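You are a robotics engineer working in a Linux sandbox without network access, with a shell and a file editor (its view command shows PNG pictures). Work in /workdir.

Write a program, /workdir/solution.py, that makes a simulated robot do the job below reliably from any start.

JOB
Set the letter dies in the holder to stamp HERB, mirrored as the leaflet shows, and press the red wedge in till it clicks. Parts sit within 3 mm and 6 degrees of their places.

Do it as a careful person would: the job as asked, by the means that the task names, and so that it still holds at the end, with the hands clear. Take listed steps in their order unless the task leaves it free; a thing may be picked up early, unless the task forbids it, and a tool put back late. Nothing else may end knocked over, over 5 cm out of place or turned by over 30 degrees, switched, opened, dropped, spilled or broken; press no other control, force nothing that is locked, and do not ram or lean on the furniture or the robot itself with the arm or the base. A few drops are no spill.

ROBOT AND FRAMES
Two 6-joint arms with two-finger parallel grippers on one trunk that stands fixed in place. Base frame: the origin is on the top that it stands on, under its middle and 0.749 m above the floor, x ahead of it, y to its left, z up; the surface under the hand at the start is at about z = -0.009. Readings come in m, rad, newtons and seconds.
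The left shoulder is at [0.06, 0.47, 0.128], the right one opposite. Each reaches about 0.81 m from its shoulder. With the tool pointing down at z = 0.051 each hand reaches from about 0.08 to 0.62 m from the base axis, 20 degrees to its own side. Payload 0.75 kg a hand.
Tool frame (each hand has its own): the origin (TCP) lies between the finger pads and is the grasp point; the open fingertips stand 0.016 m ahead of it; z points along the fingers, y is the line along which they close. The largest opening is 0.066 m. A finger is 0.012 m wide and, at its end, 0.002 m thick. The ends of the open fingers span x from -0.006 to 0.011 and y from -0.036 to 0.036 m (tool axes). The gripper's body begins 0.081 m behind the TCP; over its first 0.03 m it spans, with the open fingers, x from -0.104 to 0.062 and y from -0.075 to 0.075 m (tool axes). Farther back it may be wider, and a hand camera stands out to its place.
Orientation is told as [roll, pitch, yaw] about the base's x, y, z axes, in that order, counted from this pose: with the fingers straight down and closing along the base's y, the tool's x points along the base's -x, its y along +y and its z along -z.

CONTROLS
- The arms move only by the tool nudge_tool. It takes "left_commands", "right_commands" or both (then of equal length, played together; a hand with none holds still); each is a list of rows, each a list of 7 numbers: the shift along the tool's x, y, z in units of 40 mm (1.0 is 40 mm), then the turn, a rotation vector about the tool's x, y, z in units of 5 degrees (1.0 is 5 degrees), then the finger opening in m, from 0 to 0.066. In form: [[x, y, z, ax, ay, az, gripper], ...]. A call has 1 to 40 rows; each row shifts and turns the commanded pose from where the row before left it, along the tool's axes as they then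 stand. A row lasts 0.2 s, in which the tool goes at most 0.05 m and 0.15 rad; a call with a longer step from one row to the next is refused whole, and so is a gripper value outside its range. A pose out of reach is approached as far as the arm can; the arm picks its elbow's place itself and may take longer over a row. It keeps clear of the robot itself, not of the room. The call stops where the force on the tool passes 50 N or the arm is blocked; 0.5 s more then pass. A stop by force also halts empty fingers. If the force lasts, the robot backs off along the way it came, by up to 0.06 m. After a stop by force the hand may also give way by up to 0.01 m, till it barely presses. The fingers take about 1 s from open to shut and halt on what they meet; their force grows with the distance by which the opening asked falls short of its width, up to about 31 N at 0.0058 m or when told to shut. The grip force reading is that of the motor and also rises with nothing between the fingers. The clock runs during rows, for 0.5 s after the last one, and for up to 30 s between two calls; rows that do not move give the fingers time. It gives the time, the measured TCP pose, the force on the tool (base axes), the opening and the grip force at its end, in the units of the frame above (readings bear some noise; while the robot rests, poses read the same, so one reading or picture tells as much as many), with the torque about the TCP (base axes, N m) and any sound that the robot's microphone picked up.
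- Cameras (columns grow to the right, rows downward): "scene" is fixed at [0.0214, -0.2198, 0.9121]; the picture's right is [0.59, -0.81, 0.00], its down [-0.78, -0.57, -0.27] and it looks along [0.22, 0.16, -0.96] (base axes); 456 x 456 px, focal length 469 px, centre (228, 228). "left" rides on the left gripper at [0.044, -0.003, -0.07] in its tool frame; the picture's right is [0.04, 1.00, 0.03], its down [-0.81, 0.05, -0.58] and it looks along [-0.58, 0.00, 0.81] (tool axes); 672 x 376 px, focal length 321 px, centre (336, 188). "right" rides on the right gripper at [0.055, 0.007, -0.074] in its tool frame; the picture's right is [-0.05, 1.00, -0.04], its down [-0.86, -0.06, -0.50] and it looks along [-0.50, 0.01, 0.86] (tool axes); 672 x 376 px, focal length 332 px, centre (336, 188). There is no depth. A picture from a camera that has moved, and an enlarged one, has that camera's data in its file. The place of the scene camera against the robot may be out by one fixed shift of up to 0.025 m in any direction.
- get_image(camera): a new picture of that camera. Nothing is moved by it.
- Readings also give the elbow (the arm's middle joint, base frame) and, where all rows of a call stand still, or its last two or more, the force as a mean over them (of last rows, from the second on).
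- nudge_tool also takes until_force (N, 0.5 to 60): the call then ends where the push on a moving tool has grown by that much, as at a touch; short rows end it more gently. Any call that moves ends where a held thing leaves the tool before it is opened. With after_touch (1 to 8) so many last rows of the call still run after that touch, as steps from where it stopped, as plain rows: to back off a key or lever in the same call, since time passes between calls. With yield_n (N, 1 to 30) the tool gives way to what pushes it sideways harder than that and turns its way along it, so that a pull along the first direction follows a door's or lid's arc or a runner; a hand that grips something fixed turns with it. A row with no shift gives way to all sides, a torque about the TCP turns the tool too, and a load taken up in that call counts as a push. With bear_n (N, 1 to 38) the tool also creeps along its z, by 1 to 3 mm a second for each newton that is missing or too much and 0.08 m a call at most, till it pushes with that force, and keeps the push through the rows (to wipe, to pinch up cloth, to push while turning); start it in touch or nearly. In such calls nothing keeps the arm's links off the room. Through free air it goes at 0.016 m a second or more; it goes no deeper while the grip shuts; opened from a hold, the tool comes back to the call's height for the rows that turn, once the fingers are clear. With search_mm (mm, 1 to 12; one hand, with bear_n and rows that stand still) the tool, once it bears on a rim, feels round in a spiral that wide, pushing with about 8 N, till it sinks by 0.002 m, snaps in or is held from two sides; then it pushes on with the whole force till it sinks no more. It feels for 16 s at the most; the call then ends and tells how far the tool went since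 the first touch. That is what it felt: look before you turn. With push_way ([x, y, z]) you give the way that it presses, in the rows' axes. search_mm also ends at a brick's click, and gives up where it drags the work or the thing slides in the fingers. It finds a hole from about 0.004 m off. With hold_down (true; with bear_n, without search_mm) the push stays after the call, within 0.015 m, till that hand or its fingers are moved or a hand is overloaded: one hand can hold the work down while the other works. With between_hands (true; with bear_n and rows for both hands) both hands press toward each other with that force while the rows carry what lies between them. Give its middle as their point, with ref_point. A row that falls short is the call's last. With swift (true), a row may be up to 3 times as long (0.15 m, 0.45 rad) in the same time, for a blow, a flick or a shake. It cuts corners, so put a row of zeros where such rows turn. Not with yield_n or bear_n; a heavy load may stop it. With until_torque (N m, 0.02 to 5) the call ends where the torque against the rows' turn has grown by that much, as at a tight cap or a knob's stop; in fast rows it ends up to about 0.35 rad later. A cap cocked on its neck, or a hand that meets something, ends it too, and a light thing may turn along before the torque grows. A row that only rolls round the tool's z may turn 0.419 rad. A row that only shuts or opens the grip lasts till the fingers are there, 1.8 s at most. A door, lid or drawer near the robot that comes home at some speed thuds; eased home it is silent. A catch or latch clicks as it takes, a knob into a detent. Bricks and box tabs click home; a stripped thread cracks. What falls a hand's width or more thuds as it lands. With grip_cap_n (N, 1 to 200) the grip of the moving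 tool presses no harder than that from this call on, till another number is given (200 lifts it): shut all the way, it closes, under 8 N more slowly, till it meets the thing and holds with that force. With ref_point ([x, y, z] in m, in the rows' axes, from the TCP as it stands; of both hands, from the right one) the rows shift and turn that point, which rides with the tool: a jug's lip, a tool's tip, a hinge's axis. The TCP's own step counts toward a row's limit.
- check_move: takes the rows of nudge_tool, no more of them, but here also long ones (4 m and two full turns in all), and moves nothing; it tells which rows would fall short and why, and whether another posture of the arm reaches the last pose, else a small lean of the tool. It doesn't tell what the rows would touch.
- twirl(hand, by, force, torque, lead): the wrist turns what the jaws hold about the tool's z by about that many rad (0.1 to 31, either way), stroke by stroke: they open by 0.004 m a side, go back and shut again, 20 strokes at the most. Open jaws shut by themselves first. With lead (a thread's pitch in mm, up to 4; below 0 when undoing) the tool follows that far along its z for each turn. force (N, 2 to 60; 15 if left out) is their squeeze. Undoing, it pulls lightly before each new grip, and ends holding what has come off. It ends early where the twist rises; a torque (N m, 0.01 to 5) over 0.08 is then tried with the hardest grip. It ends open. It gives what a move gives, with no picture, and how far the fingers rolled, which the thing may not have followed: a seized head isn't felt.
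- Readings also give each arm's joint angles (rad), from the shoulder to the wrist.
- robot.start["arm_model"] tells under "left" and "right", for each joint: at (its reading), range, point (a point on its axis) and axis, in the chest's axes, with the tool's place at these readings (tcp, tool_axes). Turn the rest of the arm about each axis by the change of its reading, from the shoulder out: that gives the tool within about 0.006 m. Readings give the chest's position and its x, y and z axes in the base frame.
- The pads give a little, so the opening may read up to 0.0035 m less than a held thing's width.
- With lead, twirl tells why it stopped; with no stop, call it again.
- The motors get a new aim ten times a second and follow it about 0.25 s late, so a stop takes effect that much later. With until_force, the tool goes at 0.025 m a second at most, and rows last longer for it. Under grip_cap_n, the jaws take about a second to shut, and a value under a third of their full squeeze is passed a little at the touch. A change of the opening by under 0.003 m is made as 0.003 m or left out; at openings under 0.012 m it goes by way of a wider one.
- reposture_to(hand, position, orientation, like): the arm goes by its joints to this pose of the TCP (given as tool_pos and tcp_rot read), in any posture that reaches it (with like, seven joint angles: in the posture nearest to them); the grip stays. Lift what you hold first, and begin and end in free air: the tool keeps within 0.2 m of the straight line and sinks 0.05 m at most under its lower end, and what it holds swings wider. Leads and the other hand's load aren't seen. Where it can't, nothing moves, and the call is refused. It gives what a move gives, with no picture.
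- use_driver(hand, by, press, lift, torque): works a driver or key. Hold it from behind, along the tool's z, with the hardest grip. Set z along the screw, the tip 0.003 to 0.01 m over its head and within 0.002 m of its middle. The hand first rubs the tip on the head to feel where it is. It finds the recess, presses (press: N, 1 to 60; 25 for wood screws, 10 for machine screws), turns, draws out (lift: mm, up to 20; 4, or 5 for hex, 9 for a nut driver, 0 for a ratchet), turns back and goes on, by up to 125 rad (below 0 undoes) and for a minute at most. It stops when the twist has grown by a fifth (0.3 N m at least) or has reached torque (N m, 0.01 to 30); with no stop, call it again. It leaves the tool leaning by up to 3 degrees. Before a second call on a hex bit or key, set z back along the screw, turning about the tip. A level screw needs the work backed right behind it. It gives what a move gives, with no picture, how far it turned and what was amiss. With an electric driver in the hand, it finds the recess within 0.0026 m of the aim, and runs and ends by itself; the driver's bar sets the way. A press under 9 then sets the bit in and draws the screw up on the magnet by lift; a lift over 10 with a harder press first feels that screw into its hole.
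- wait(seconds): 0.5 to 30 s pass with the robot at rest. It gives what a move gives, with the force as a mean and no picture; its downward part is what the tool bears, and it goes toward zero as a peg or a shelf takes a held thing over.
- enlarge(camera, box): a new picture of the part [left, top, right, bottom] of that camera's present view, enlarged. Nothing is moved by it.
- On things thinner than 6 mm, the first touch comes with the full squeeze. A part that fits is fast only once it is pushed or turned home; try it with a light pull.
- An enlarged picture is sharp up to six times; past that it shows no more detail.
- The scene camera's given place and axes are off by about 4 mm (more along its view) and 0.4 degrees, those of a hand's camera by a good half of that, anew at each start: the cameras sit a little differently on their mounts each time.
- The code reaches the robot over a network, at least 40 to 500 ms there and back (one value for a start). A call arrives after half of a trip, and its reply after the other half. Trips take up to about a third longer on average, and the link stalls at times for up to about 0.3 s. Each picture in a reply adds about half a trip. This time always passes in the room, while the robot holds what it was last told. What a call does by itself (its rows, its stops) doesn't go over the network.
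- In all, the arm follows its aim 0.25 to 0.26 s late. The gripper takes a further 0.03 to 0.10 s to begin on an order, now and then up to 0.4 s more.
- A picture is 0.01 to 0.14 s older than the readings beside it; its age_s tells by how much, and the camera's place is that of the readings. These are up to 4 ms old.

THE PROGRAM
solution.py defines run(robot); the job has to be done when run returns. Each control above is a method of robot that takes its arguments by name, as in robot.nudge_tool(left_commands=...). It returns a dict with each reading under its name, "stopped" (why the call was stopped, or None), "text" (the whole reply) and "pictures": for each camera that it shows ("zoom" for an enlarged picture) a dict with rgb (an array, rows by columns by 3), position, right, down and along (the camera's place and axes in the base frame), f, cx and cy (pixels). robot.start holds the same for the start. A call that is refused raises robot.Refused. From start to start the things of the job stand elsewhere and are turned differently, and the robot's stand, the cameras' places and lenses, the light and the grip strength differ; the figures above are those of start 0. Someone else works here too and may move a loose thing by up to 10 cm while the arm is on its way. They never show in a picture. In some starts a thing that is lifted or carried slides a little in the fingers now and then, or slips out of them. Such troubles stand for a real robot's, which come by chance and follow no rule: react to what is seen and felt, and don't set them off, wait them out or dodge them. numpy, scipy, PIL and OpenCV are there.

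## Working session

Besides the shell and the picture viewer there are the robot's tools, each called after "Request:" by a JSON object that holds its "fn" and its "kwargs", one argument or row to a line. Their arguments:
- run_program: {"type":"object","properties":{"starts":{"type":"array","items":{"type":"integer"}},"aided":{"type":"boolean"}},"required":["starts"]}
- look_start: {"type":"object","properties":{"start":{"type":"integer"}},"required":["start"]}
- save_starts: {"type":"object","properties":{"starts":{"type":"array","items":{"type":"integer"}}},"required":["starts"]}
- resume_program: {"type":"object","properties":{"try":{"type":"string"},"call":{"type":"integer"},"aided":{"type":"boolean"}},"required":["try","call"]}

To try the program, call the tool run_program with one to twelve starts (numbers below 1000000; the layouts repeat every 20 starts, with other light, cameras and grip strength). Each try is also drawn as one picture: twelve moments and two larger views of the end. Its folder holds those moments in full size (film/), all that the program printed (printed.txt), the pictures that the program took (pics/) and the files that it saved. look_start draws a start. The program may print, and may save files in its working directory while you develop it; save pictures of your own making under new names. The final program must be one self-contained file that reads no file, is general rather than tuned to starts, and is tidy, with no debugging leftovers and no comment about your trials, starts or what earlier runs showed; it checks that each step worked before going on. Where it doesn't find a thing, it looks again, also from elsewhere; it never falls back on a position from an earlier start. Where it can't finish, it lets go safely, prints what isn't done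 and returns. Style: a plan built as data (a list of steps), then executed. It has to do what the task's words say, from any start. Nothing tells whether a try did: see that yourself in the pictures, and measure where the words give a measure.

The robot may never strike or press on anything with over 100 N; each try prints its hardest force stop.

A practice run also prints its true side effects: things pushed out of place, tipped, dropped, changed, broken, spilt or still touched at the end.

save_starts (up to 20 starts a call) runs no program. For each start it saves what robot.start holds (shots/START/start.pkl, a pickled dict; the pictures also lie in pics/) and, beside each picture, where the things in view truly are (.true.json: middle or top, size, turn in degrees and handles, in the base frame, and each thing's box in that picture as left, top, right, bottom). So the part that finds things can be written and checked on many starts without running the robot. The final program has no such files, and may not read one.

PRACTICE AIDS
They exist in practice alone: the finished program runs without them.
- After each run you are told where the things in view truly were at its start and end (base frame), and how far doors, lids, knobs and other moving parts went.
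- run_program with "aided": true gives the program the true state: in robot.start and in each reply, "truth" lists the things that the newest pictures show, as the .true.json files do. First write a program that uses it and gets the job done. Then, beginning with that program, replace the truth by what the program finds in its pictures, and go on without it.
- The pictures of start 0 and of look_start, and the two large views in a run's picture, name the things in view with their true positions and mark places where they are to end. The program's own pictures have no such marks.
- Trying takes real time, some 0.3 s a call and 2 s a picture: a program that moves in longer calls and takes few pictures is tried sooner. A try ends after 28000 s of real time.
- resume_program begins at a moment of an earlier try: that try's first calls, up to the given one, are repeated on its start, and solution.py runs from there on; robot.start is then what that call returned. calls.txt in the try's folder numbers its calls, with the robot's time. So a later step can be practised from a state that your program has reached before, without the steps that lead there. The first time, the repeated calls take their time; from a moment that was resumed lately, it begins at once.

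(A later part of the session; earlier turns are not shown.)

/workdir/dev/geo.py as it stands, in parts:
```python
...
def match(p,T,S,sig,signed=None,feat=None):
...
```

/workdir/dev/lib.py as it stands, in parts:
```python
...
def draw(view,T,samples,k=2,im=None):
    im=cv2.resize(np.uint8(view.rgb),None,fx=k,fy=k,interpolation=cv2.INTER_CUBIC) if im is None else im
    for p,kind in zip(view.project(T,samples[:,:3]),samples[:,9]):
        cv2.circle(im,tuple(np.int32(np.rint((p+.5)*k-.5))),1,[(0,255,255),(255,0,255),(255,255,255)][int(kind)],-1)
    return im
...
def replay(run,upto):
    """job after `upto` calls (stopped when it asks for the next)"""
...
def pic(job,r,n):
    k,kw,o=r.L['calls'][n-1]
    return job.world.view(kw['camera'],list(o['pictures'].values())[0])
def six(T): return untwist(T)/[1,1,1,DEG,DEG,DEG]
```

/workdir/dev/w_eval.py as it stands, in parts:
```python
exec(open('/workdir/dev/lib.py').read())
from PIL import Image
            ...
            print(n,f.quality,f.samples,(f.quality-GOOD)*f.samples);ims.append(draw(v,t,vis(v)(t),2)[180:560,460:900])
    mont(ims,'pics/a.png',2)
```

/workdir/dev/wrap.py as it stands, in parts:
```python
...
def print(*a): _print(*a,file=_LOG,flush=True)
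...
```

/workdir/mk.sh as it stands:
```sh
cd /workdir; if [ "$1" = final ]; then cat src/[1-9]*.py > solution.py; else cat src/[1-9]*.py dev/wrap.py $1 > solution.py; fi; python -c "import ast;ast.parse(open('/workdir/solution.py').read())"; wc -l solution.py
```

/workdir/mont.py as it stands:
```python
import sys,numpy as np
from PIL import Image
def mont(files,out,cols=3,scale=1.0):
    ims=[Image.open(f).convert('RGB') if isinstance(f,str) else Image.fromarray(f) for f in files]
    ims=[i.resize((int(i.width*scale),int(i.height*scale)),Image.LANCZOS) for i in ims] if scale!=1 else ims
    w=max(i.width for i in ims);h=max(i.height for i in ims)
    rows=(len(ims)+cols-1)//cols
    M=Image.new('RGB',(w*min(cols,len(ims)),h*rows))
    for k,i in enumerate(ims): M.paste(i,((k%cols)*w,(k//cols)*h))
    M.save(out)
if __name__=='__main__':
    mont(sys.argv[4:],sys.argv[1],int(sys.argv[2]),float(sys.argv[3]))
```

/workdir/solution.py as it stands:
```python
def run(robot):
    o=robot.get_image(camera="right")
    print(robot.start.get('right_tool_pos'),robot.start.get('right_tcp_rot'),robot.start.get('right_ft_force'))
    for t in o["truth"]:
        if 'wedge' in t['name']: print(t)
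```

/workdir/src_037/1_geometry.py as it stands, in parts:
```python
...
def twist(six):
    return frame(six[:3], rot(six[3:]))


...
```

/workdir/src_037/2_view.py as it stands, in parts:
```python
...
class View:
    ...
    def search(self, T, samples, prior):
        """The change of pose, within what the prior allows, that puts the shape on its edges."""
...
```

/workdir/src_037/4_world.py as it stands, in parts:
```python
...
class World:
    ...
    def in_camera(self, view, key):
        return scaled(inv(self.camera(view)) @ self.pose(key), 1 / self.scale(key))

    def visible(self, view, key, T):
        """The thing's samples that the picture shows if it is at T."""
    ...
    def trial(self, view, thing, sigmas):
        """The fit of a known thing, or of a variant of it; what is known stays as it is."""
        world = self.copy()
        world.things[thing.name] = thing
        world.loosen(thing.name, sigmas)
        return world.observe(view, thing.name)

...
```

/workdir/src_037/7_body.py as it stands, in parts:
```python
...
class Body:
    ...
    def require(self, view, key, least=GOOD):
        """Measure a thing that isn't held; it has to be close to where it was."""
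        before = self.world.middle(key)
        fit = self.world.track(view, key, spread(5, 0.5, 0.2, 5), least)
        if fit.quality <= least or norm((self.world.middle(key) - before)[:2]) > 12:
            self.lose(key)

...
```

Request:
{"fn": "resume_program", "kwargs": {
  "try": "038_start820361",
  "call": 330,
  "aided": true
}}

```text
start 820361: the program ran to its end; ended at 628 s after 1 calls; force stops 0; side effects: st wedge is still touched; picture: runs/041_start820361/film.png
truly, at the start (base frame, m): letter b die middle [0.282, 0.154, 0.006], turned -93.0 degrees; letter r die middle [0.459, -0.047, 0.006], turned 162.0 degrees; letter e die middle [0.379, -0.171, 0.006], turned -81.0 degrees; letter h die middle [0.168, 0.001, 0.006], turned -169.0 degrees; locking wedge middle [0.414, 0.084, -0.001], turned -132.0 degrees; die holder middle [0.332, -0.02, 0.005], turned -105.0 degrees; letter l die middle [0.311, -0.249, 0.006], turned -108.0 degrees; letter a die middle [0.339, 0.191, 0.007], turned -56.0 degrees; letter s die middle [0.373, 0.256, 0.006], turned 117.0 degrees; herb soap bar middle [0.454, 0.298, 0.01], turned -106.0 degrees; leaflet middle [0.639, -0.077, 0.128], turned -90.0 degrees
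truly, at the end (base frame, m): letter b die middle [0.341, 0.013, 0.021], turned -105.0 degrees; letter r die middle [0.337, -0.004, 0.021], turned -105.0 degrees; letter e die middle [0.332, -0.02, 0.021], turned -105.0 degrees; letter h die middle [0.327, -0.038, 0.021], turned -105.0 degrees; locking wedge middle [0.322, -0.056, 0.036], turned -105.0 degrees; die holder middle [0.332, -0.02, 0.005], turned -105.0 degrees; letter l die middle [0.311, -0.249, 0.006], turned -108.0 degrees; letter a die middle [0.339, 0.191, 0.007], turned -56.0 degrees; leaflet middle [0.639, -0.077, 0.128], turned -90.0 degrees; letter s die middle [0.373, 0.256, 0.006], turned 117.0 degrees; herb soap bar middle [0.454, 0.298, 0.01], turned -106.0 degrees
[0.3167, -0.0685, 0.05] [-0.301, 0.758, -2.129] [0.6, 1.4, -1.8]
{'name': 'locking wedge', 'centre': [0.322, -0.056, 0.036], 'size': [0.014, 0.02, 0.024], 'yaw': -105.0, 'tilt': 8, 'foot_top_z': [0.023, 0.05]}
```

Request:
{"fn": "resume_program", "kwargs": {
  "try": "038_start820361",
  "call": 346,
  "aided": true
}}

```text
start 820361: the program ran to its end; ended at 655 s after 1 calls; force stops 0; side effects: st wedge is still touched; picture: runs/042_start820361/film.png
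truly, at the start (base frame, m): letter b die middle [0.282, 0.154, 0.006], turned -93.0 degrees; letter r die middle [0.459, -0.047, 0.006], turned 162.0 degrees; letter e die middle [0.379, -0.171, 0.006], turned -81.0 degrees; letter h die middle [0.168, 0.001, 0.006], turned -169.0 degrees; locking wedge middle [0.414, 0.084, -0.001], turned -132.0 degrees; die holder middle [0.332, -0.02, 0.005], turned -105.0 degrees; letter l die middle [0.311, -0.249, 0.006], turned -108.0 degrees; letter a die middle [0.339, 0.191, 0.007], turned -56.0 degrees; letter s die middle [0.373, 0.256, 0.006], turned 117.0 degrees; herb soap bar middle [0.454, 0.298, 0.01], turned -106.0 degrees; leaflet middle [0.639, -0.077, 0.128], turned -90.0 degrees
truly, at the end (base frame, m): letter b die middle [0.341, 0.013, 0.021], turned -105.0 degrees; letter r die middle [0.337, -0.004, 0.021], turned -105.0 degrees; letter e die middle [0.332, -0.02, 0.021], turned -105.0 degrees; letter h die middle [0.328, -0.037, 0.021], turned -105.0 degrees; locking wedge middle [0.322, -0.058, 0.044], turned -101.0 degrees; die holder middle [0.332, -0.02, 0.005], turned -105.0 degrees; letter l die middle [0.311, -0.249, 0.006], turned -108.0 degrees; letter a die middle [0.339, 0.191, 0.007], turned -56.0 degrees; leaflet middle [0.639, -0.077, 0.128], turned -90.0 degrees; letter s die middle [0.373, 0.256, 0.006], turned 117.0 degrees; herb soap bar middle [0.454, 0.298, 0.01], turned -106.0 degrees
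[0.32, -0.0658, 0.0612] [-0.231, 0.522, -2.035] [-3.0, -2.5, -2.1]
{'name': 'locking wedge', 'centre': [0.322, -0.058, 0.044], 'size': [0.014, 0.02, 0.024], 'yaw': -101.0, 'tilt': 18, 'foot_top_z': [0.029, 0.059]}
```

Request:
{"fn": "resume_program", "kwargs": {
  "try": "038_start820361",
  "call": 351,
  "aided": true
}}

```text
start 820361: the program ran to its end; ended at 663 s after 1 calls; force stops 0; side effects: st wedge is still touched; picture: runs/043_start820361/film.png
truly, at the start (base frame, m): letter b die middle [0.282, 0.154, 0.006], turned -93.0 degrees; letter r die middle [0.459, -0.047, 0.006], turned 162.0 degrees; letter e die middle [0.379, -0.171, 0.006], turned -81.0 degrees; letter h die middle [0.168, 0.001, 0.006], turned -169.0 degrees; locking wedge middle [0.414, 0.084, -0.001], turned -132.0 degrees; die holder middle [0.332, -0.02, 0.005], turned -105.0 degrees; letter l die middle [0.311, -0.249, 0.006], turned -108.0 degrees; letter a die middle [0.339, 0.191, 0.007], turned -56.0 degrees; letter s die middle [0.373, 0.256, 0.006], turned 117.0 degrees; herb soap bar middle [0.454, 0.298, 0.01], turned -106.0 degrees; leaflet middle [0.639, -0.077, 0.128], turned -90.0 degrees
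truly, at the end (base frame, m): letter b die middle [0.341, 0.013, 0.021], turned -105.0 degrees; letter r die middle [0.337, -0.004, 0.021], turned -105.0 degrees; letter e die middle [0.332, -0.02, 0.021], turned -105.0 degrees; letter h die middle [0.328, -0.037, 0.021], turned -105.0 degrees; locking wedge middle [0.324, -0.056, 0.03], turned -104.0 degrees; die holder middle [0.332, -0.02, 0.005], turned -105.0 degrees; letter l die middle [0.311, -0.249, 0.006], turned -108.0 degrees; letter a die middle [0.339, 0.191, 0.007], turned -56.0 degrees; leaflet middle [0.639, -0.077, 0.128], turned -90.0 degrees; letter s die middle [0.373, 0.256, 0.006], turned 117.0 degrees; herb soap bar middle [0.454, 0.298, 0.01], turned -106.0 degrees
[0.3191, -0.0626, 0.0482] [-0.065, 0.56, -1.953] [-0.4, 1.5, 2.8]
{'name': 'locking wedge', 'centre': [0.324, -0.056, 0.03], 'size': [0.014, 0.02, 0.024], 'yaw': -104.0, 'tilt': 15, 'foot_top_z': [0.017, 0.043]}
```

```bash
cd /workdir && sh mk.sh final; cat dev/slides.py; cat > dev/w2.py <<'EOF'
exec(open('/workdir/dev/lib.py').read())
ims=[]
for n in(193,197,205):
    job,r=replay('039_start820361',n-1);w=job.world;v=pic(job,r,n);job.require(v,'holder')
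    for s in(w.SLIP/10,w.SLIP):
        f=w.trial(v,w.things['wedge'],s);T=w.in_camera(v,'wedge')@twist(f.change)
        print(n,'%.2f %.1f'%(f.quality,f.surprise),f.samples,six(twist(f.change)))
        ims.append(draw(v,T,w.visible(v,'wedge',T),4)[480:840,1000:1440])
mont(ims[::2]+ims[1::2],'pics/a.png',3)
EOF
python dev/w2.py
```

```text
1629 solution.py
import sys,glob,re,numpy as np
for d in sorted(glob.glob(f'/workdir/runs/{sys.argv[1]}_*')):
    last=None;k=0
    for l in open(d+'/log.txt'):
        if l.startswith('>> pick'): last=np.zeros(3);k=0
        m=re.match(r"(\d+) (.) (\S+) (\d+) .*\('(\w+)',\) \[(.*?)\]  TRUE mid\[(.*?)\] (\S+) (\d+)",l)
        if m and last is not None:
            e=np.array(m[6].split(),float);t=np.array(m[7].split(),float)
            from scipy.spatial.transform import Rotation as R
            h=12.2 if m[5]=='wedge' else 14
            dz=t[2]-(e[2]+R.from_rotvec(np.radians(e[3:])).apply([0,0,h])[2]-h)
            if abs(dz-last[2])>(1.3 if k else 2): print(d[-12:],m[1],m[3],m[4],m[5],'k',k,'dz %.1f'%(dz-last[2]))
            last=np.array([0,0,dz]);k+=1
trouble 59 the right arm stopped: stopped in row 9 (right hand): the held thing left the tool; the commanded pose is now the measured one
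193 0.76 10.5 84 [-0.86  0.35  0.16  0.03 -0.09  0.45]
193 0.74 1.5 99 [-1.13  0.33 -0.24  0.37 -0.08 -0.65]
trouble 59 the right arm stopped: stopped in row 9 (right hand): the held thing left the tool; the commanded pose is now the measured one
197 0.59 4.0 123 [-0.34  0.15 -0.24  0.47 -0.66 -0.61]
197 0.72 20.0 84 [-7.81  0.18 -7.24 -0.29 11.06 -0.1 ]
trouble 59 the right arm stopped: stopped in row 9 (right hand): the held thing left the tool; the commanded pose is now the measured one
205 0.21 9.5 123 [-0.23  0.38  0.86  0.38 -0.75 -0.89]
205 0.70 13.1 84 [-6.45  0.02 -3.2  -1.07 10.61 -0.08]
```

View /workdir/pics/a.png

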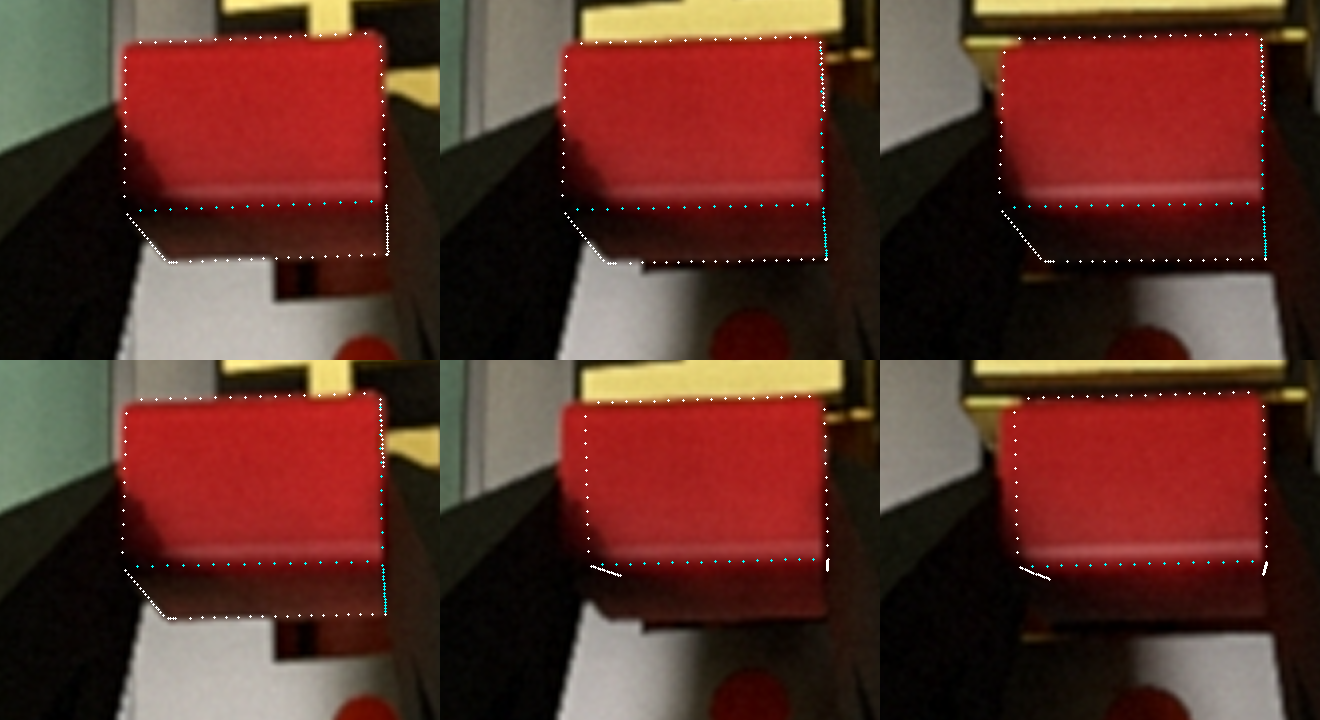

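```bash
cd /workdir && cat > dev/watch_list.py <<'EOF'
import sys,glob,re,os
for d in sorted(glob.glob('/workdir/runs/0[23][0-9]_*')):
    if not os.path.exists(d+'/log.txt') or int(d.split('/')[-1][:3])<26: continue
    held=None;lastwho=''
    for l in open(d+'/log.txt'):
        m=re.match(r"(\d+) (.) (\S+) (\d+) F",l)
        if m:
            h=re.search(r"\('(\w+)',\)",l);held=h and h[1];lastwho=m[3];first=lastwho.startswith('pick')
        m=re.match(r"\s+(\d+) fit (.) (\w+) (.*)",l)
        if m and m[3]==held:
            if first: first=False;continue
            print(d.split('/')[-1],lastwho.split('<')[0],m[1],m[3],re.sub(' +',' ',m[4] if 'TRUE' in l and 'set_in' in lastwho else m[4].split('rel')[0]))
EOF
python dev/watch_list.py; grep -B3 -A40 "FORCED LOSS wedge" runs/035_start127881/log.txt | grep -E "wedge|>>" | cut -c1-150
```

```text
028_start112 travel 103 B 0.88 [-1.4 -0.0 -3.4 -0.4 0.6 0.4] 
028_start112 settle 219 wedge 0.92 [-0.1 -0.6 -2.0 -0.2 -1.7 -0.4] 
028_start113 settle 99 E 0.78 [ 0.7 -0.4 -1.3 0.2 -0.9 -0.2] 
028_start113 travel 176 wedge 0.91 [ 0.6 0.0 -4.3 -0.4 -3.9 -0.8] 
028_start116 travel 67 R 0.84 [ 0.8 -0.2 -2.5 0.2 -2.3 -0.1] 
028_start119 travel 150 R 0.85 [ 1.1 -0.1 -2.9 0.1 0.6 0.9] 
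029_start111 travel 68 R 0.83 [ 1.5 -0.1 -1.0 0.0 -4.2 0.3] 
029_start111 travel 144 H 0.71 [ 1.5 -0.3 -1.7 0.2 -3.8 -0.1] 
029_start111 travel 180 wedge 0.68 [-2.4 0.4 0.1 0.1 -0.0 -2.4] 
029_start111 travel 220 wedge 0.87 [ 0.6 -0.0 -2.2 -0.0 -1.0 -0.1] 
029_start119 travel 118 H 0.63 [-2.6 0.2 -5.1 -0.1 8.2 0.2] 
029_start122 travel 216 wedge 0.77 [-1.1 0.8 -1.1 -0.2 0.4 0.4] 
029_start123 travel 96 E 0.75 [ 0.2 0.2 -3.2 0.1 -3.1 -0.1] 
029_start123 travel 123 H 0.64 [-3.4 0.2 -5.9 -0.2 9.3 -0.1] 
029_start123 settle 184 wedge 0.83 [ 0.3 0.5 -1.1 -0.6 -1.7 0.2] 
029_start124 travel 226 H 0.71 [-2.5 -0.1 -4.1 -0.1 6.7 -0.1] 
029_start128 travel 155 wedge 0.86 [-2.1 1.1 -0.0 0.2 -0.9 0.0] 
029_start129 travel 35 B 0.80 [ 1.4 -0.0 -2.4 -0.1 -4.3 0.2] 
029_start129 travel 163 wedge 0.83 [ 0.3 -1.0 -0.0 -0.5 -2.2 0.9] 
029_start129 feel 174 wedge 0.73 [ 1.4 0.0 -0.7 -1.3 -3.9 -0.2] 
029_start130 travel 64 R 0.88 [ 1.0 -0.5 -1.5 0.1 -4.4 0.2] 
030_start119 travel 129 E 0.71 [ 0.9 -0.5 -2.2 -0.4 -2.5 0.1] 
030_start131 travel 37 B 0.45 [ 0.5 0.4 -1.8 0.1 -2.6 -0.1] 
030_start131 travel 65 R 0.88 [ 0.4 0.5 -2.1 0.2 -2.4 -0.1] 
030_start131 travel 176 wedge 0.81 [-1.8 0.6 -3.8 0.2 -1.4 -0.7] 
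030_start133 travel 73 R 0.73 [ 1.3 -1.0 -3.6 0.1 -2.9 -0.1] 
030_start134 travel 136 H 0.82 [ 1.1 0.1 -1.2 0.1 -3.1 0.0] 
030_start134 settle 207 wedge 0.88 [-0.1 -0.6 -1.9 -0.3 -2.0 -0.1] 
030_start134 feel 214 wedge 0.84 [-1.6 0.7 2.3 -0.1 7.6 0.4] 
030_start136 travel 35 B 0.86 [-3.2 -0.3 -2.3 -0.3 7.4 0.1] 
030_start136 travel 127 R 0.88 [ 3.0 0.4 -4.2 -0.4 -10.2 -0.4] 
030_start136 travel 155 E 0.89 [ 0.6 -0.1 -1.9 -0.2 -2.5 0.1] 
030_start136 settle 185 H 0.82 [ 0.7 -0.4 -1.5 -0.2 -2.6 0.1] 
030_start138 travel 237 wedge 0.91 [-4.4 0.1 -0.4 0.1 0.2 -3.4] 
030_start139 settle 37 B 0.85 [-0.5 -0.5 -1.7 -0.0 0.1 0.3] 
030_start139 travel 88 E 0.80 [ 0.7 0.7 -2.1 -0.1 -2.9 0.0] 
030_start139 travel 120 H 0.77 [ 1.0 0.5 -1.9 0.0 -2.1 0.0] 
030_start140 travel 144 H 0.55 [-1.2 0.2 -0.9 -0.3 2.2 0.0] 
030_start141 travel 58 B 0.54 [-1.5 0.1 -2.6 0.1 2.0 0.2] 
030_start141 travel 173 wedge 0.91 [-6.4 -0.0 0.3 0.0 1.1 0.2] 
031_start2142 travel 34 B 0.83 [-0.7 -0.2 -2.0 -0.3 2.8 0.1] 
031_start2142 feel 292 E 0.85 [ 0.2 -0.8 0.5 0.1 -0.5 -0.0] 
031_start2142 travel 307 H 0.78 [ 1.5 0.3 -1.4 -0.0 -4.3 0.1] 
031_start2143 travel 37 B 0.86 [-1.2 -0.1 -3.3 -0.3 3.1 -0.1] 
031_start2143 travel 158 R 0.91 [-1.8 -0.0 -1.4 -0.5 1.2 0.7] 
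031_start2143 travel 187 E 0.81 [ 0.6 0.0 -1.9 0.2 -2.0 -0.1] 
031_start2143 settle 311 wedge 0.81 [-0.8 0.5 0.4 -0.6 0.6 0.9] 
031_start2147 feel 173 H 0.88 [ 0.6 -0.4 -1.0 0.1 -0.2 0.0] 
031_start2148 settle 135 B 0.77 [-0.5 -0.0 -4.0 -0.5 1.7 0.7] 
031_start2149 pick 150 wedge 0.74 [-0.6 0.4 -0.1 0.1 0.9 0.1] 
031_start2150 travel 133 R 0.88 [ 1.8 -0.1 -1.4 -0.1 -5.0 0.1] 
031_start2150 travel 169 E 0.90 [ 1.9 -0.7 -1.5 -0.2 -1.2 0.2] 
031_start2150 feel 181 E 0.90 [-1.3 0.6 1.4 0.0 0.9 0.1] 
031_start2150 settle 199 H 0.88 [-1.5 0.5 -0.7 0.0 3.0 0.2] 
031_start2151 travel 66 B 0.52 [-0.7 -0.6 -1.9 0.2 0.2 -0.0] 
031_start2151 settle 69 B 0.57 [ 0.3 0.5 2.0 -0.1 -0.1 0.0] 
031_start2151 settle 123 E 0.82 [ 1.3 -0.7 -0.5 -0.1 -0.8 0.1] 
031_start2151 travel 151 H 0.92 [ 1.4 0.7 0.5 0.1 -0.3 -0.1] 
031_start2151 settle 154 H 0.90 [-0.9 -1.1 -0.7 0.1 0.1 0.2] 
031_start2153 travel 178 wedge 0.71 [-1.4 -0.1 -0.9 0.4 0.1 -1.0] 
032_start2146 feel 51 B 0.74 [ 0.1 0.2 -3.1 0.1 -0.1 0.1] 
032_start2146 travel 144 H 0.92 [-0.7 0.0 -2.0 -1.2 0.7 0.1] 
032_start2146 travel 242 H 0.82 [ 4.0 -0.1 -1.1 -0.0 -4.7 0.3] 
032_start2146 travel 260 H 0.84 [ 1.2 0.7 -1.1 -0.1 -0.1 0.0] 
032_start2146 settle 263 H 0.76 [-1.0 -0.3 0.6 0.1 0.1 -0.1] 
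032_start2146 travel 296 wedge 0.71 [-0.7 -0.6 0.8 -0.4 -1.2 0.7] 
033_start14 travel 186 R 0.76 [-0.8 -0.3 -0.8 -0.0 0.2 -0.1] rel[ 1.7 -3.0 40.0 -6.3 0.4 0.4] TRUE mid[ 1.5 -1.0 41.4] 0.0 6
033_start14 settle 239 E 0.86 [ 4.7 -0.6 -0.2 0.4 -9.6 0.2] rel[ 8.1 2.1 17.9 6.3 -9.3 -0.3] TRUE mid[ 3.6 0.5 18.4] 0.0 6
033_start15 travel 186 E 0.84 [-0.1 -0.9 -2.1 -1.1 -0.3 0.2] 
033_start15 travel 495 H 0.95 [-2.4 0.1 0.2 -0.6 1.5 0.4] 
033_start16 travel 213 R 0.87 [-1.2 -0.2 0.4 0.0 4.6 -0.2] 
033_start16 travel 229 R 0.81 [ 1.3 0.4 -0.4 -0.2 -0.2 -0.1] rel[ 7.4 3.1 39.7 5.7 -0.5 -0.2] TRUE mid[ 7.2 1.7 39.9] 0.0 6
033_start16 feel 254 R 0.88 [-1.1 -0.4 0.4 -0.1 -0.4 -0.0] rel[-1.3 0.3 0.9 0.3 1.0 -0.5] TRUE mid[-0.7 0.5 1.9] 0.0 2
035_start104679 travel 168 E 0.71 [ 1.0 -0.3 -2.2 -0.4 -3.1 0.0] rel[ 3.9 0.5 42.7 5.6 -3.2 0.3] TRUE mid[ 2.6 -0.4 42.8] 0.0 7
035_start104679 travel 260 wedge 0.44 [-0.2 -0.7 2.2 -0.9 -1.5 0.1] rel[ 4.2 3.5 41.9 7.3 -1.3 -0.4] TRUE mid[ 4.3 2.0 41.4] 0.0 8
035_start104679 settle 263 wedge 0.84 [ 0.9 -0.1 -3.0 -0.5 -2.1 0.3] rel[ 4.9 1.9 13.3 8.2 -2.3 0.1] TRUE mid[ 4.2 1.0 12.4] 0.0 9
035_start11020 travel 105 E 0.69 [ 2.5 -0.0 -3.4 0.1 -5.8 -0.0] rel[ 7.8 -2.9 36.6 -5.8 -5.4 0.4] TRUE mid[ 6.6 -2.1 37.6] 0.0 7
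035_start127881 travel 71 R 0.82 [ 1.6 -0.4 -0.9 -0.3 -2.9 0.0] rel[ 7.8 4.5 40.2 6.1 -2.9 -0.8] TRUE mid[ 6.3 3.7 40.9] -1.0 6
035_start127881 settle 147 H 0.59 [ 1.2 -0.3 -1.0 -0.2 -0.6 0.1] rel[ 5.9 2.1 15.5 6.1 -0.4 0.0] TRUE mid[ 6.5 0.7 14.8] 0.0 6
035_start127881 travel 200 wedge 0.34 [ 0.2 -0.5 0.5 -1.2 -4.6 0.4] rel[ 1.4 -2.2 44.3 -9.7 -4.1 0.5] TRUE mid[-1.1 0.1 44.6] 0.0 8
035_start50014 travel 97 B 0.81 [-0.9 -0.5 -2.0 -0.4 2.4 0.2] rel[ 4.5 3.7 38.4 5.7 2.3 -0.5] TRUE mid[ 5.5 2.5 39.3] -1.0 7
035_start50014 travel 202 E 0.81 [ 1.2 -0.1 -2.8 0.3 -3.7 0.2] rel[ 1.6 -1.9 38.6 -5.8 -3.2 1.0] TRUE mid[ 1.1 -1.6 39.3] 1.0 6
036_start104679 travel 101 E 0.76 [ 0.6 0.4 -2.1 0.3 -1.9 0.2] rel[ 2.5 4.8 46.8 6.6 -1.9 0.7] TRUE mid[ 2.0 3.7 47.8] 1.0 7
036_start11020 travel 127 H 0.71 [-1.9 0.2 -2.8 -0.3 4.7 -0.0] rel[ 6.9 -2.9 36.8 -5.7 -5.0 1.5] TRUE mid[ 3.7 -2.4 37.5] 1.0 7
036_start11020 travel 202 wedge 0.57 [-2.6 0.5 -0.7 1.0 1.9 0.0] rel[ 2.6 -4.4 37.5 -7.8 1.7 0.2] TRUE mid[ 3.3 -2.7 38.2] 0.0 8
036_start127881 pick 231 wedge 0.60 [ 0.3 -1.7 0.0 0.4 1.7 -0.0] 
036_start136 travel 68 R 0.90 [ 1.4 0.0 -1.7 0.1 -4.4 -0.2] rel[ 7.0 -3.7 39.2 -6.0 -4.9 -0.1] TRUE mid[ 5.8 -2.6 40.0] 0.0 6
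036_start2143 travel 38 B 0.83 [-0.4 -0.2 -2.6 -0.3 1.8 0.1] rel[ 3.6 0.8 40.1 6.0 1.9 0.4] TRUE mid[ 5.2 -0.9 41.3] 1.0 7
036_start2143 travel 65 R 0.84 [ 1.8 0.1 -2.6 0.0 -4.5 -0.0] rel[ 4.4 0.9 39.0 6.2 -4.6 -0.1] TRUE mid[ 3.0 -1.2 39.2] 0.0 8
036_start2143 travel 101 E 0.88 [ 1.6 0.1 -1.9 -0.1 -3.4 0.0] rel[ 3.4 2.2 39.4 5.9 -2.9 -0.3] TRUE mid[ 1.6 0.6 40.2] 0.0 7
036_start50014 travel 107 R 0.88 [ 2.3 0.1 -2.1 -0.0 -7.1 -0.5] rel[ 9.1 -2.9 38.9 -6.5 -7.1 0.1] TRUE mid[ 8.3 -1.7 39.3] 1.0 9
039_start820361 travel 135 H 0.72 [ 0.9 -0.4 -1.3 -0.1 -2.3 -0.2] rel[ 7.2 2.4 41.3 5.9 -2.2 -1.0] TRUE mid[ 6.2 1.6 41.8] -1.0 6
039_start820361 feel 205 wedge 0.70 [-6.5 0.0 -3.2 -1.1 10.6 -0.1] rel[-6.6 -0.3 -0.9 -2.2 8.4 0.3] TRUE mid[-1.2 0.1 4.6] 1.0 2
FORCED LOSS wedge
!! TROUBLE in press wedge is not where it should be
Trouble: wedge is not where it should be
>> recover []
>> insert ['wedge']
  SEAT? 229 scene wedge 0.05 67
>> scan []
  SEAT? 232 right wedge 0.41 93
>> scan []
  SEAT? 236 left wedge -0.11 49
>> scan []
  = identify wedge 0.63 [337.9 -93.5] up[1.0 0.0 0.0]
  = identify wedge 0.93 [328.9 -84.1] up[1.0 0.0 0.0]
   237 fit l wedge 0.98 [ 18.5  19.0 -21.4   4.1  -0.4  -0.1] 
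>> examine ['wedge']
   240 fit l wedge 0.89 [-3.6 -3.5  4.3  0.2  0.4  0.5] 
```

```bash
cd /workdir && cat mk.sh && wc -l src/* && cat src/8_job.py src/9_run.py
```

```text
cd /workdir; if [ "$1" = final ]; then cat src/[1-9]*.py > solution.py; else cat src/[1-9]*.py dev/wrap.py $1 > solution.py; fi; python -c "import ast;ast.parse(open('/workdir/solution.py').read())"; wc -l solution.py
  270 src/1_geometry.py
  182 src/2_view.py
  140 src/3_arm.py
  252 src/4_world.py
  128 src/5_space.py
  116 src/6_planner.py
  266 src/7_body.py
  262 src/8_job.py
   13 src/9_run.py
 1629 total
# ---------------------------------------------------------------- the job

class Job(Body):
    """The steps of the plan."""

    def __init__(self, robot):
        super().__init__(robot)
        self.done = set()

    def remaining(self):
        """The steps of the plan that aren't done, or have come undone."""
        seated = [None, *self.world.children("holder")]
        self.done = {(step, name) for step, name in self.done if name in seated}
        return [step for step in PLAN if step not in self.done]

    def perform(self, step, name):
        getattr(self, step)(*filter(None, [name]))
        self.done.add((step, name))

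    def recover(self):
        """Set down what is still held, and draw the hands back."""
        world = self.world
        for arm in self.arms.values():
            for name in world.children(arm.side):
                arm.grip(arm.opening)
                if arm.width < arm.opening + 2.5:
                    world.forget(name)
            if arm.opening < 66 and not world.children(arm.side):
                self.let_go(arm)
        self.park(*self.arms.values())
        for arm in self.arms.values():
            for name in world.children(arm.side):
                self.scan(self.picture("scene"))
                self.set_down(arm, *self.planner.choose_station(name, self.grasp(arm, name))[1:])
                self.park(arm)

    def survey(self):
        """Find the things, then learn each arm's errors by looking at them from two sides."""
        world, scene = self.world, self.picture("scene")
        self.space.blank_arms(scene)
        self.space.chart(scene)
        self.find(["holder"] + PARTS)
        for arm in self.arms.values():
            for headings, distance in ((range(0, 180, 30), 240), (range(180, 360, 30), 190)):
                for vantage in self.vantages([arm], world.middle("holder"), distance, headings,
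                                             range(40, 81, 10))[:1]:
                    view = self.view_from(vantage)
                    self.follow(view, ["holder", *world.things])
                    self.scan(view)
        self.space.chart(scene)
        self.space.explain_clutter(scene)

    def insert(self, name):
        """Bring a part to its seat, by way of the table where it needs another grasp."""
        for _ in range(6):
            self.find(["holder", name])
            if name in self.unsure:
                self.examine(name)
            if self.is_seated(name, 4, 8):
                return self.world.note_seated(name)
            arm = self.pick(name)
            pose, lying = self.planner.choose_target(name, self.grasp(arm, name))
            if lying is None:
                return self.set_in(arm, name, pose)
            self.set_down(arm, pose, lying)
        raise Trouble(f"{name} doesn't get to the holder")

    def is_seated(self, name, distance, degrees):
        offsets = [untwist(inv(self.planner.seat(name) @ turn) @ self.world.pose(name))
                   for turn in symmetries(name)]
        return any(norm(off[:3]) < distance and norm(off[3:]) < degrees * DEG for off in offsets)

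    def pick(self, name):
        """Take a part up and measure how it sits in the fingers. Gives the arm that has it."""
        world = self.world
        arm, grip, span = self.planner.choose_grasp(name)
        self.planner.failed.append(world.pose(name) @ grip)
        arm.opening = span + JAW_ROOM
        self.go(arm, world.pose(name) @ grip @ frame(-45 * Z))
        zoom = self.close_up(self.picture(arm.side), world.middle(name), 40)
        self.require(zoom, name, SURE if world.losses[name] < 2 else GOOD)
        self.settle(arm, world.pose(name) @ grip @ frame(-18 * Z), 2)
        self.require(self.picture(arm.side), name)
        self.settle(arm, world.pose(name) @ grip, 1)
        arm.grip(span - 7)
        if abs(arm.width - span + 1.5) > 3:
            world.forget(name)
            raise Trouble(f"the fingers missed {name}")
        self.planner.failed.pop()
        world.attach(name, arm.side)
        self.move(arm, raised(world.pose(arm.side), 25))
        view = self.picture(arm.side)
        world.observe(view, name)
        self.check_hold(view, name)
        return arm

    def grasp(self, arm, name):
        return Grasp(arm, inv(self.world.pose(name)) @ self.world.pose(arm.side), arm.width)

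    def check_hold(self, view, name):
        if not self.world.watch(view, name):
            raise Trouble(f"{name} is not in the fingers as it should be")

    def let_go(self, arm):
        arm.bear(arm.joints, 0)
        arm.grip(min(arm.width + JAW_ROOM, 66))

    def set_down(self, arm, pose, lying):
        world, name = self.world, lying.name
        self.go(arm, raised(pose, 35) @ self.grasp(arm, name).pose)
        view = self.picture(arm.side)
        self.follow(view, world.children("table"))
        world.watch(view, name)
        self.settle(arm, raised(pose, 6) @ self.grasp(arm, name).pose, 2)
        self.move(arm, raised(pose, -0.5) @ self.grasp(arm, name).pose, free=False)
        self.let_go(arm)
        world.put(name, lying, spread(2, 0.1, 0.2, 3))
        self.move(arm, world.pose(arm.side) @ frame(-35 * Z))

    def look_at_holder(self, arm):
        """Measure the holder, the parts in it and the part in the hand."""
        view = self.picture(arm.side)
        self.require(view, "holder")
        for name in self.world.children(arm.side):
            self.check_hold(view, name)
        for name in self.world.children("holder"):
            fit = self.world.track(view, name, spread(1.5, 0, 0, 1))
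            if name in LETTERS and fit.samples > 60 and fit.quality < FAINT / 2:
                self.lose(name)
        return view

    def set_in(self, arm, name, seat):
        """Dip one edge of the tilted part into the slot, lean it on the wall, slide it down."""
        world, scale = self.world, self.world.scale()
        turn = inv(self.planner.seat(name)) @ seat
        half, roll = SHAPES[name].size * scale / 2, 3 / SHAPES[name].size[1]
        end, side = np.multiply((POCKET_END, POCKET_HALF) if name == "wedge"
                                else (SLOT_END, SLOT_HALF), scale)

        def aim(x, off_wall, depth, tilt=roll):
            place = frame((x, wall * (side - off_wall), RIM * scale - depth), rot(-wall * tilt * X))
            pose = world.pose("holder") @ place @ frame(-wall * half[1] * Y) @ turn
            return pose @ self.grasp(arm, name).pose

        def feel(*stop):
            """Move in touch with the holder. Gives the depth that the low edge reaches."""
            low_edge = apply(inv(turn @ self.grasp(arm, name).pose), wall * half[1] * Y)
            self.move(arm, aim(*stop), low_edge, (0.012, 0.0008, 0.04), free=False)
            return RIM * scale - apply(self.in_holder(arm.side), low_edge)[2]

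        def enter():
            entry = min(self.row_end(name) + half[0] + 3, end - half[0] - 1.5)
            self.settle(arm, aim(entry + 2, 2.5, -3), 1.5)
            feel(entry, 2.5, -3)
            depth = feel(entry, 2.5, 4.5)
            if depth < 1.5:
                feel(entry - 2, 3, depth)
                depth = feel(entry - 2, 3, 6)
            for push, lift in ((2, 0), (4, 0.7), (7, 0.7)):
                feel(entry - push / 3, -push, depth - lift)
                depth = feel(entry - push / 3, -push, 10)
                if depth > 5.5:
                    return True
            return False

        home, strains = SEATS[name] * scale, {}
        for wall in (1, -1):
            strains[wall] = self.planner.strain(arm, aim(home, 3, -26)[None])[0]
        wall = min(strains, key=strains.get)
        self.go(arm, aim(home + 5, 3, -28))
        self.sounds.clear()
        for _ in range(4):
            self.look_at_holder(arm)
            self.settle(arm, aim(home + 4, 3, -22), 2)
            self.settle(arm, aim(home + 4, 3, -4), 2)
            self.look_at_holder(arm)
            if enter():
                break
            self.move(arm, raised(world.pose(arm.side), 25))
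        else:
            raise Trouble(f"{name} doesn't enter the holder")
        feel(self.in_holder(name)[0, 3], 0, 11, 0)
        packed = self.packed_end(name) + half[0]
        for x in {"H": [home], "wedge": []}.get(name, [packed - 1.5, packed - 4]):
            feel(x, 0.4, 11, 0)
            if self.in_holder(name)[0, 3] < packed + 1:
                break
        proud = self.in_holder(name)[2, 3] - FLOOR * scale
        if proud > 4:
            self.move(arm, raised(world.pose(arm.side), -proud), free=False)
        self.look_at_holder(arm)
        if self.in_holder(name)[2, 3] > RIM * scale - 5:
            raise Trouble(f"{name} doesn't go down into the holder")
        self.let_go(arm)
        world.note_seated(name)
        self.move(arm, world.pose(arm.side) @ frame(-40 * Z))
        self.require(self.look_at_holder(arm), name, FAINT if name == "wedge" else GOOD)

    def in_holder(self, key):
        return inv(self.world.pose("holder")) @ self.world.pose(key)

    def packed_end(self, name):
        """Where, along the holder, the parts before this one end when they are packed tight."""
        widths = [SHAPES[other].size[0] for other in PARTS[:PARTS.index(name)]]
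        return (SLOT_START + sum(widths)) * self.world.scale()

    def row_end(self, name):
        """Where the parts before this one end as they stand."""
        sides = [self.in_holder(other)[0, 3] + SHAPES[other].size[0] * self.world.scale() / 2
                 for other in PARTS[:PARTS.index(name)]]
        return max([self.packed_end(name), *sides])

    def press(self, name):
        """Push the wedge home with the shut fingers."""
        world = self.world
        self.find(["holder"])

        def aim(yaw, height):
            top = apply(self.in_holder(name), 2 * SHAPES[name].middle * world.scale()) + X
            return world.pose("holder") @ frame(top + height * Z, rot(yaw * Z) @ DOWN) @ frame(-TIP)

        arm, yaw = min(itertools.product(self.arms.values(), np.arange(4) * math.pi / 2),
                       key=lambda way: self.planner.strain(way[0], aim(way[1], 20)[None])[0])
        arm.opening = 66
        self.go(arm, aim(yaw, 25))
        self.require(self.look_at_holder(arm), name, FAINT)
        arm.grip(4)
        self.settle(arm, aim(yaw, 3), 1)
        self.move(arm, aim(yaw, -2), leeway=(0.012, 0, 0.04), free=False)
        touch = arm.joints
        for force in (6, 12, 18, 24, 30, 35, 40, 44):
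            arm.bear(touch, force)
            if self.clicked() or norm(arm.reply[f"{arm.side}_ft_force"]) > 44:
                break
        arm.bear(touch, 0)
        self.move(arm, raised(world.pose(arm.side), 30))
        arm.grip(66)
        if not self.clicked():
            raise Trouble("the wedge didn't click")
        world.note_seated(name)

    def clicked(self):
        """Whether the wedge was heard to snap in, and not to pop out again."""
        heard = " ".join(self.sounds)
        return heard.count("snap") + heard.count("click") > heard.count("pop")

    def inspect(self):
        """Look at the finished stamp, tell what is amiss, and draw the hands back."""
        self.find(["holder"])
        vantages = self.vantages(self.arms.values(), self.world.middle("holder"), 190,
                                 range(0, 360, 30), (60, 70))
        if not vantages:
            raise Trouble("there is no way to look at the holder")
        view = self.view_from(vantages[0])
        self.require(view, "holder")
        for name in PARTS:
            fit = self.world.track(view, name, spread(1.5, 1.5, 0, 1), FAINT)
            if fit.quality < FAINT or not self.is_seated(name, 5 if name == "wedge" else 3, 6):
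                print(f"Not done: {name} is not seen in its place in the locked holder")
        self.park(*self.arms.values())


def run(robot):
    """Work through the plan. The last two attempts only let go and clear the hands."""
    job = Job(robot)
    for attempts_left in range(26, 0, -1):
        try:
            job.recover()
            while attempts_left > 2 and job.remaining():
                job.perform(*job.remaining()[0])
            break
        except (Trouble, robot.Refused, np.linalg.LinAlgError) as trouble:
            print("Trouble:", trouble)
    for step, name in job.remaining():
        print("Not done:", step, name or "")
```

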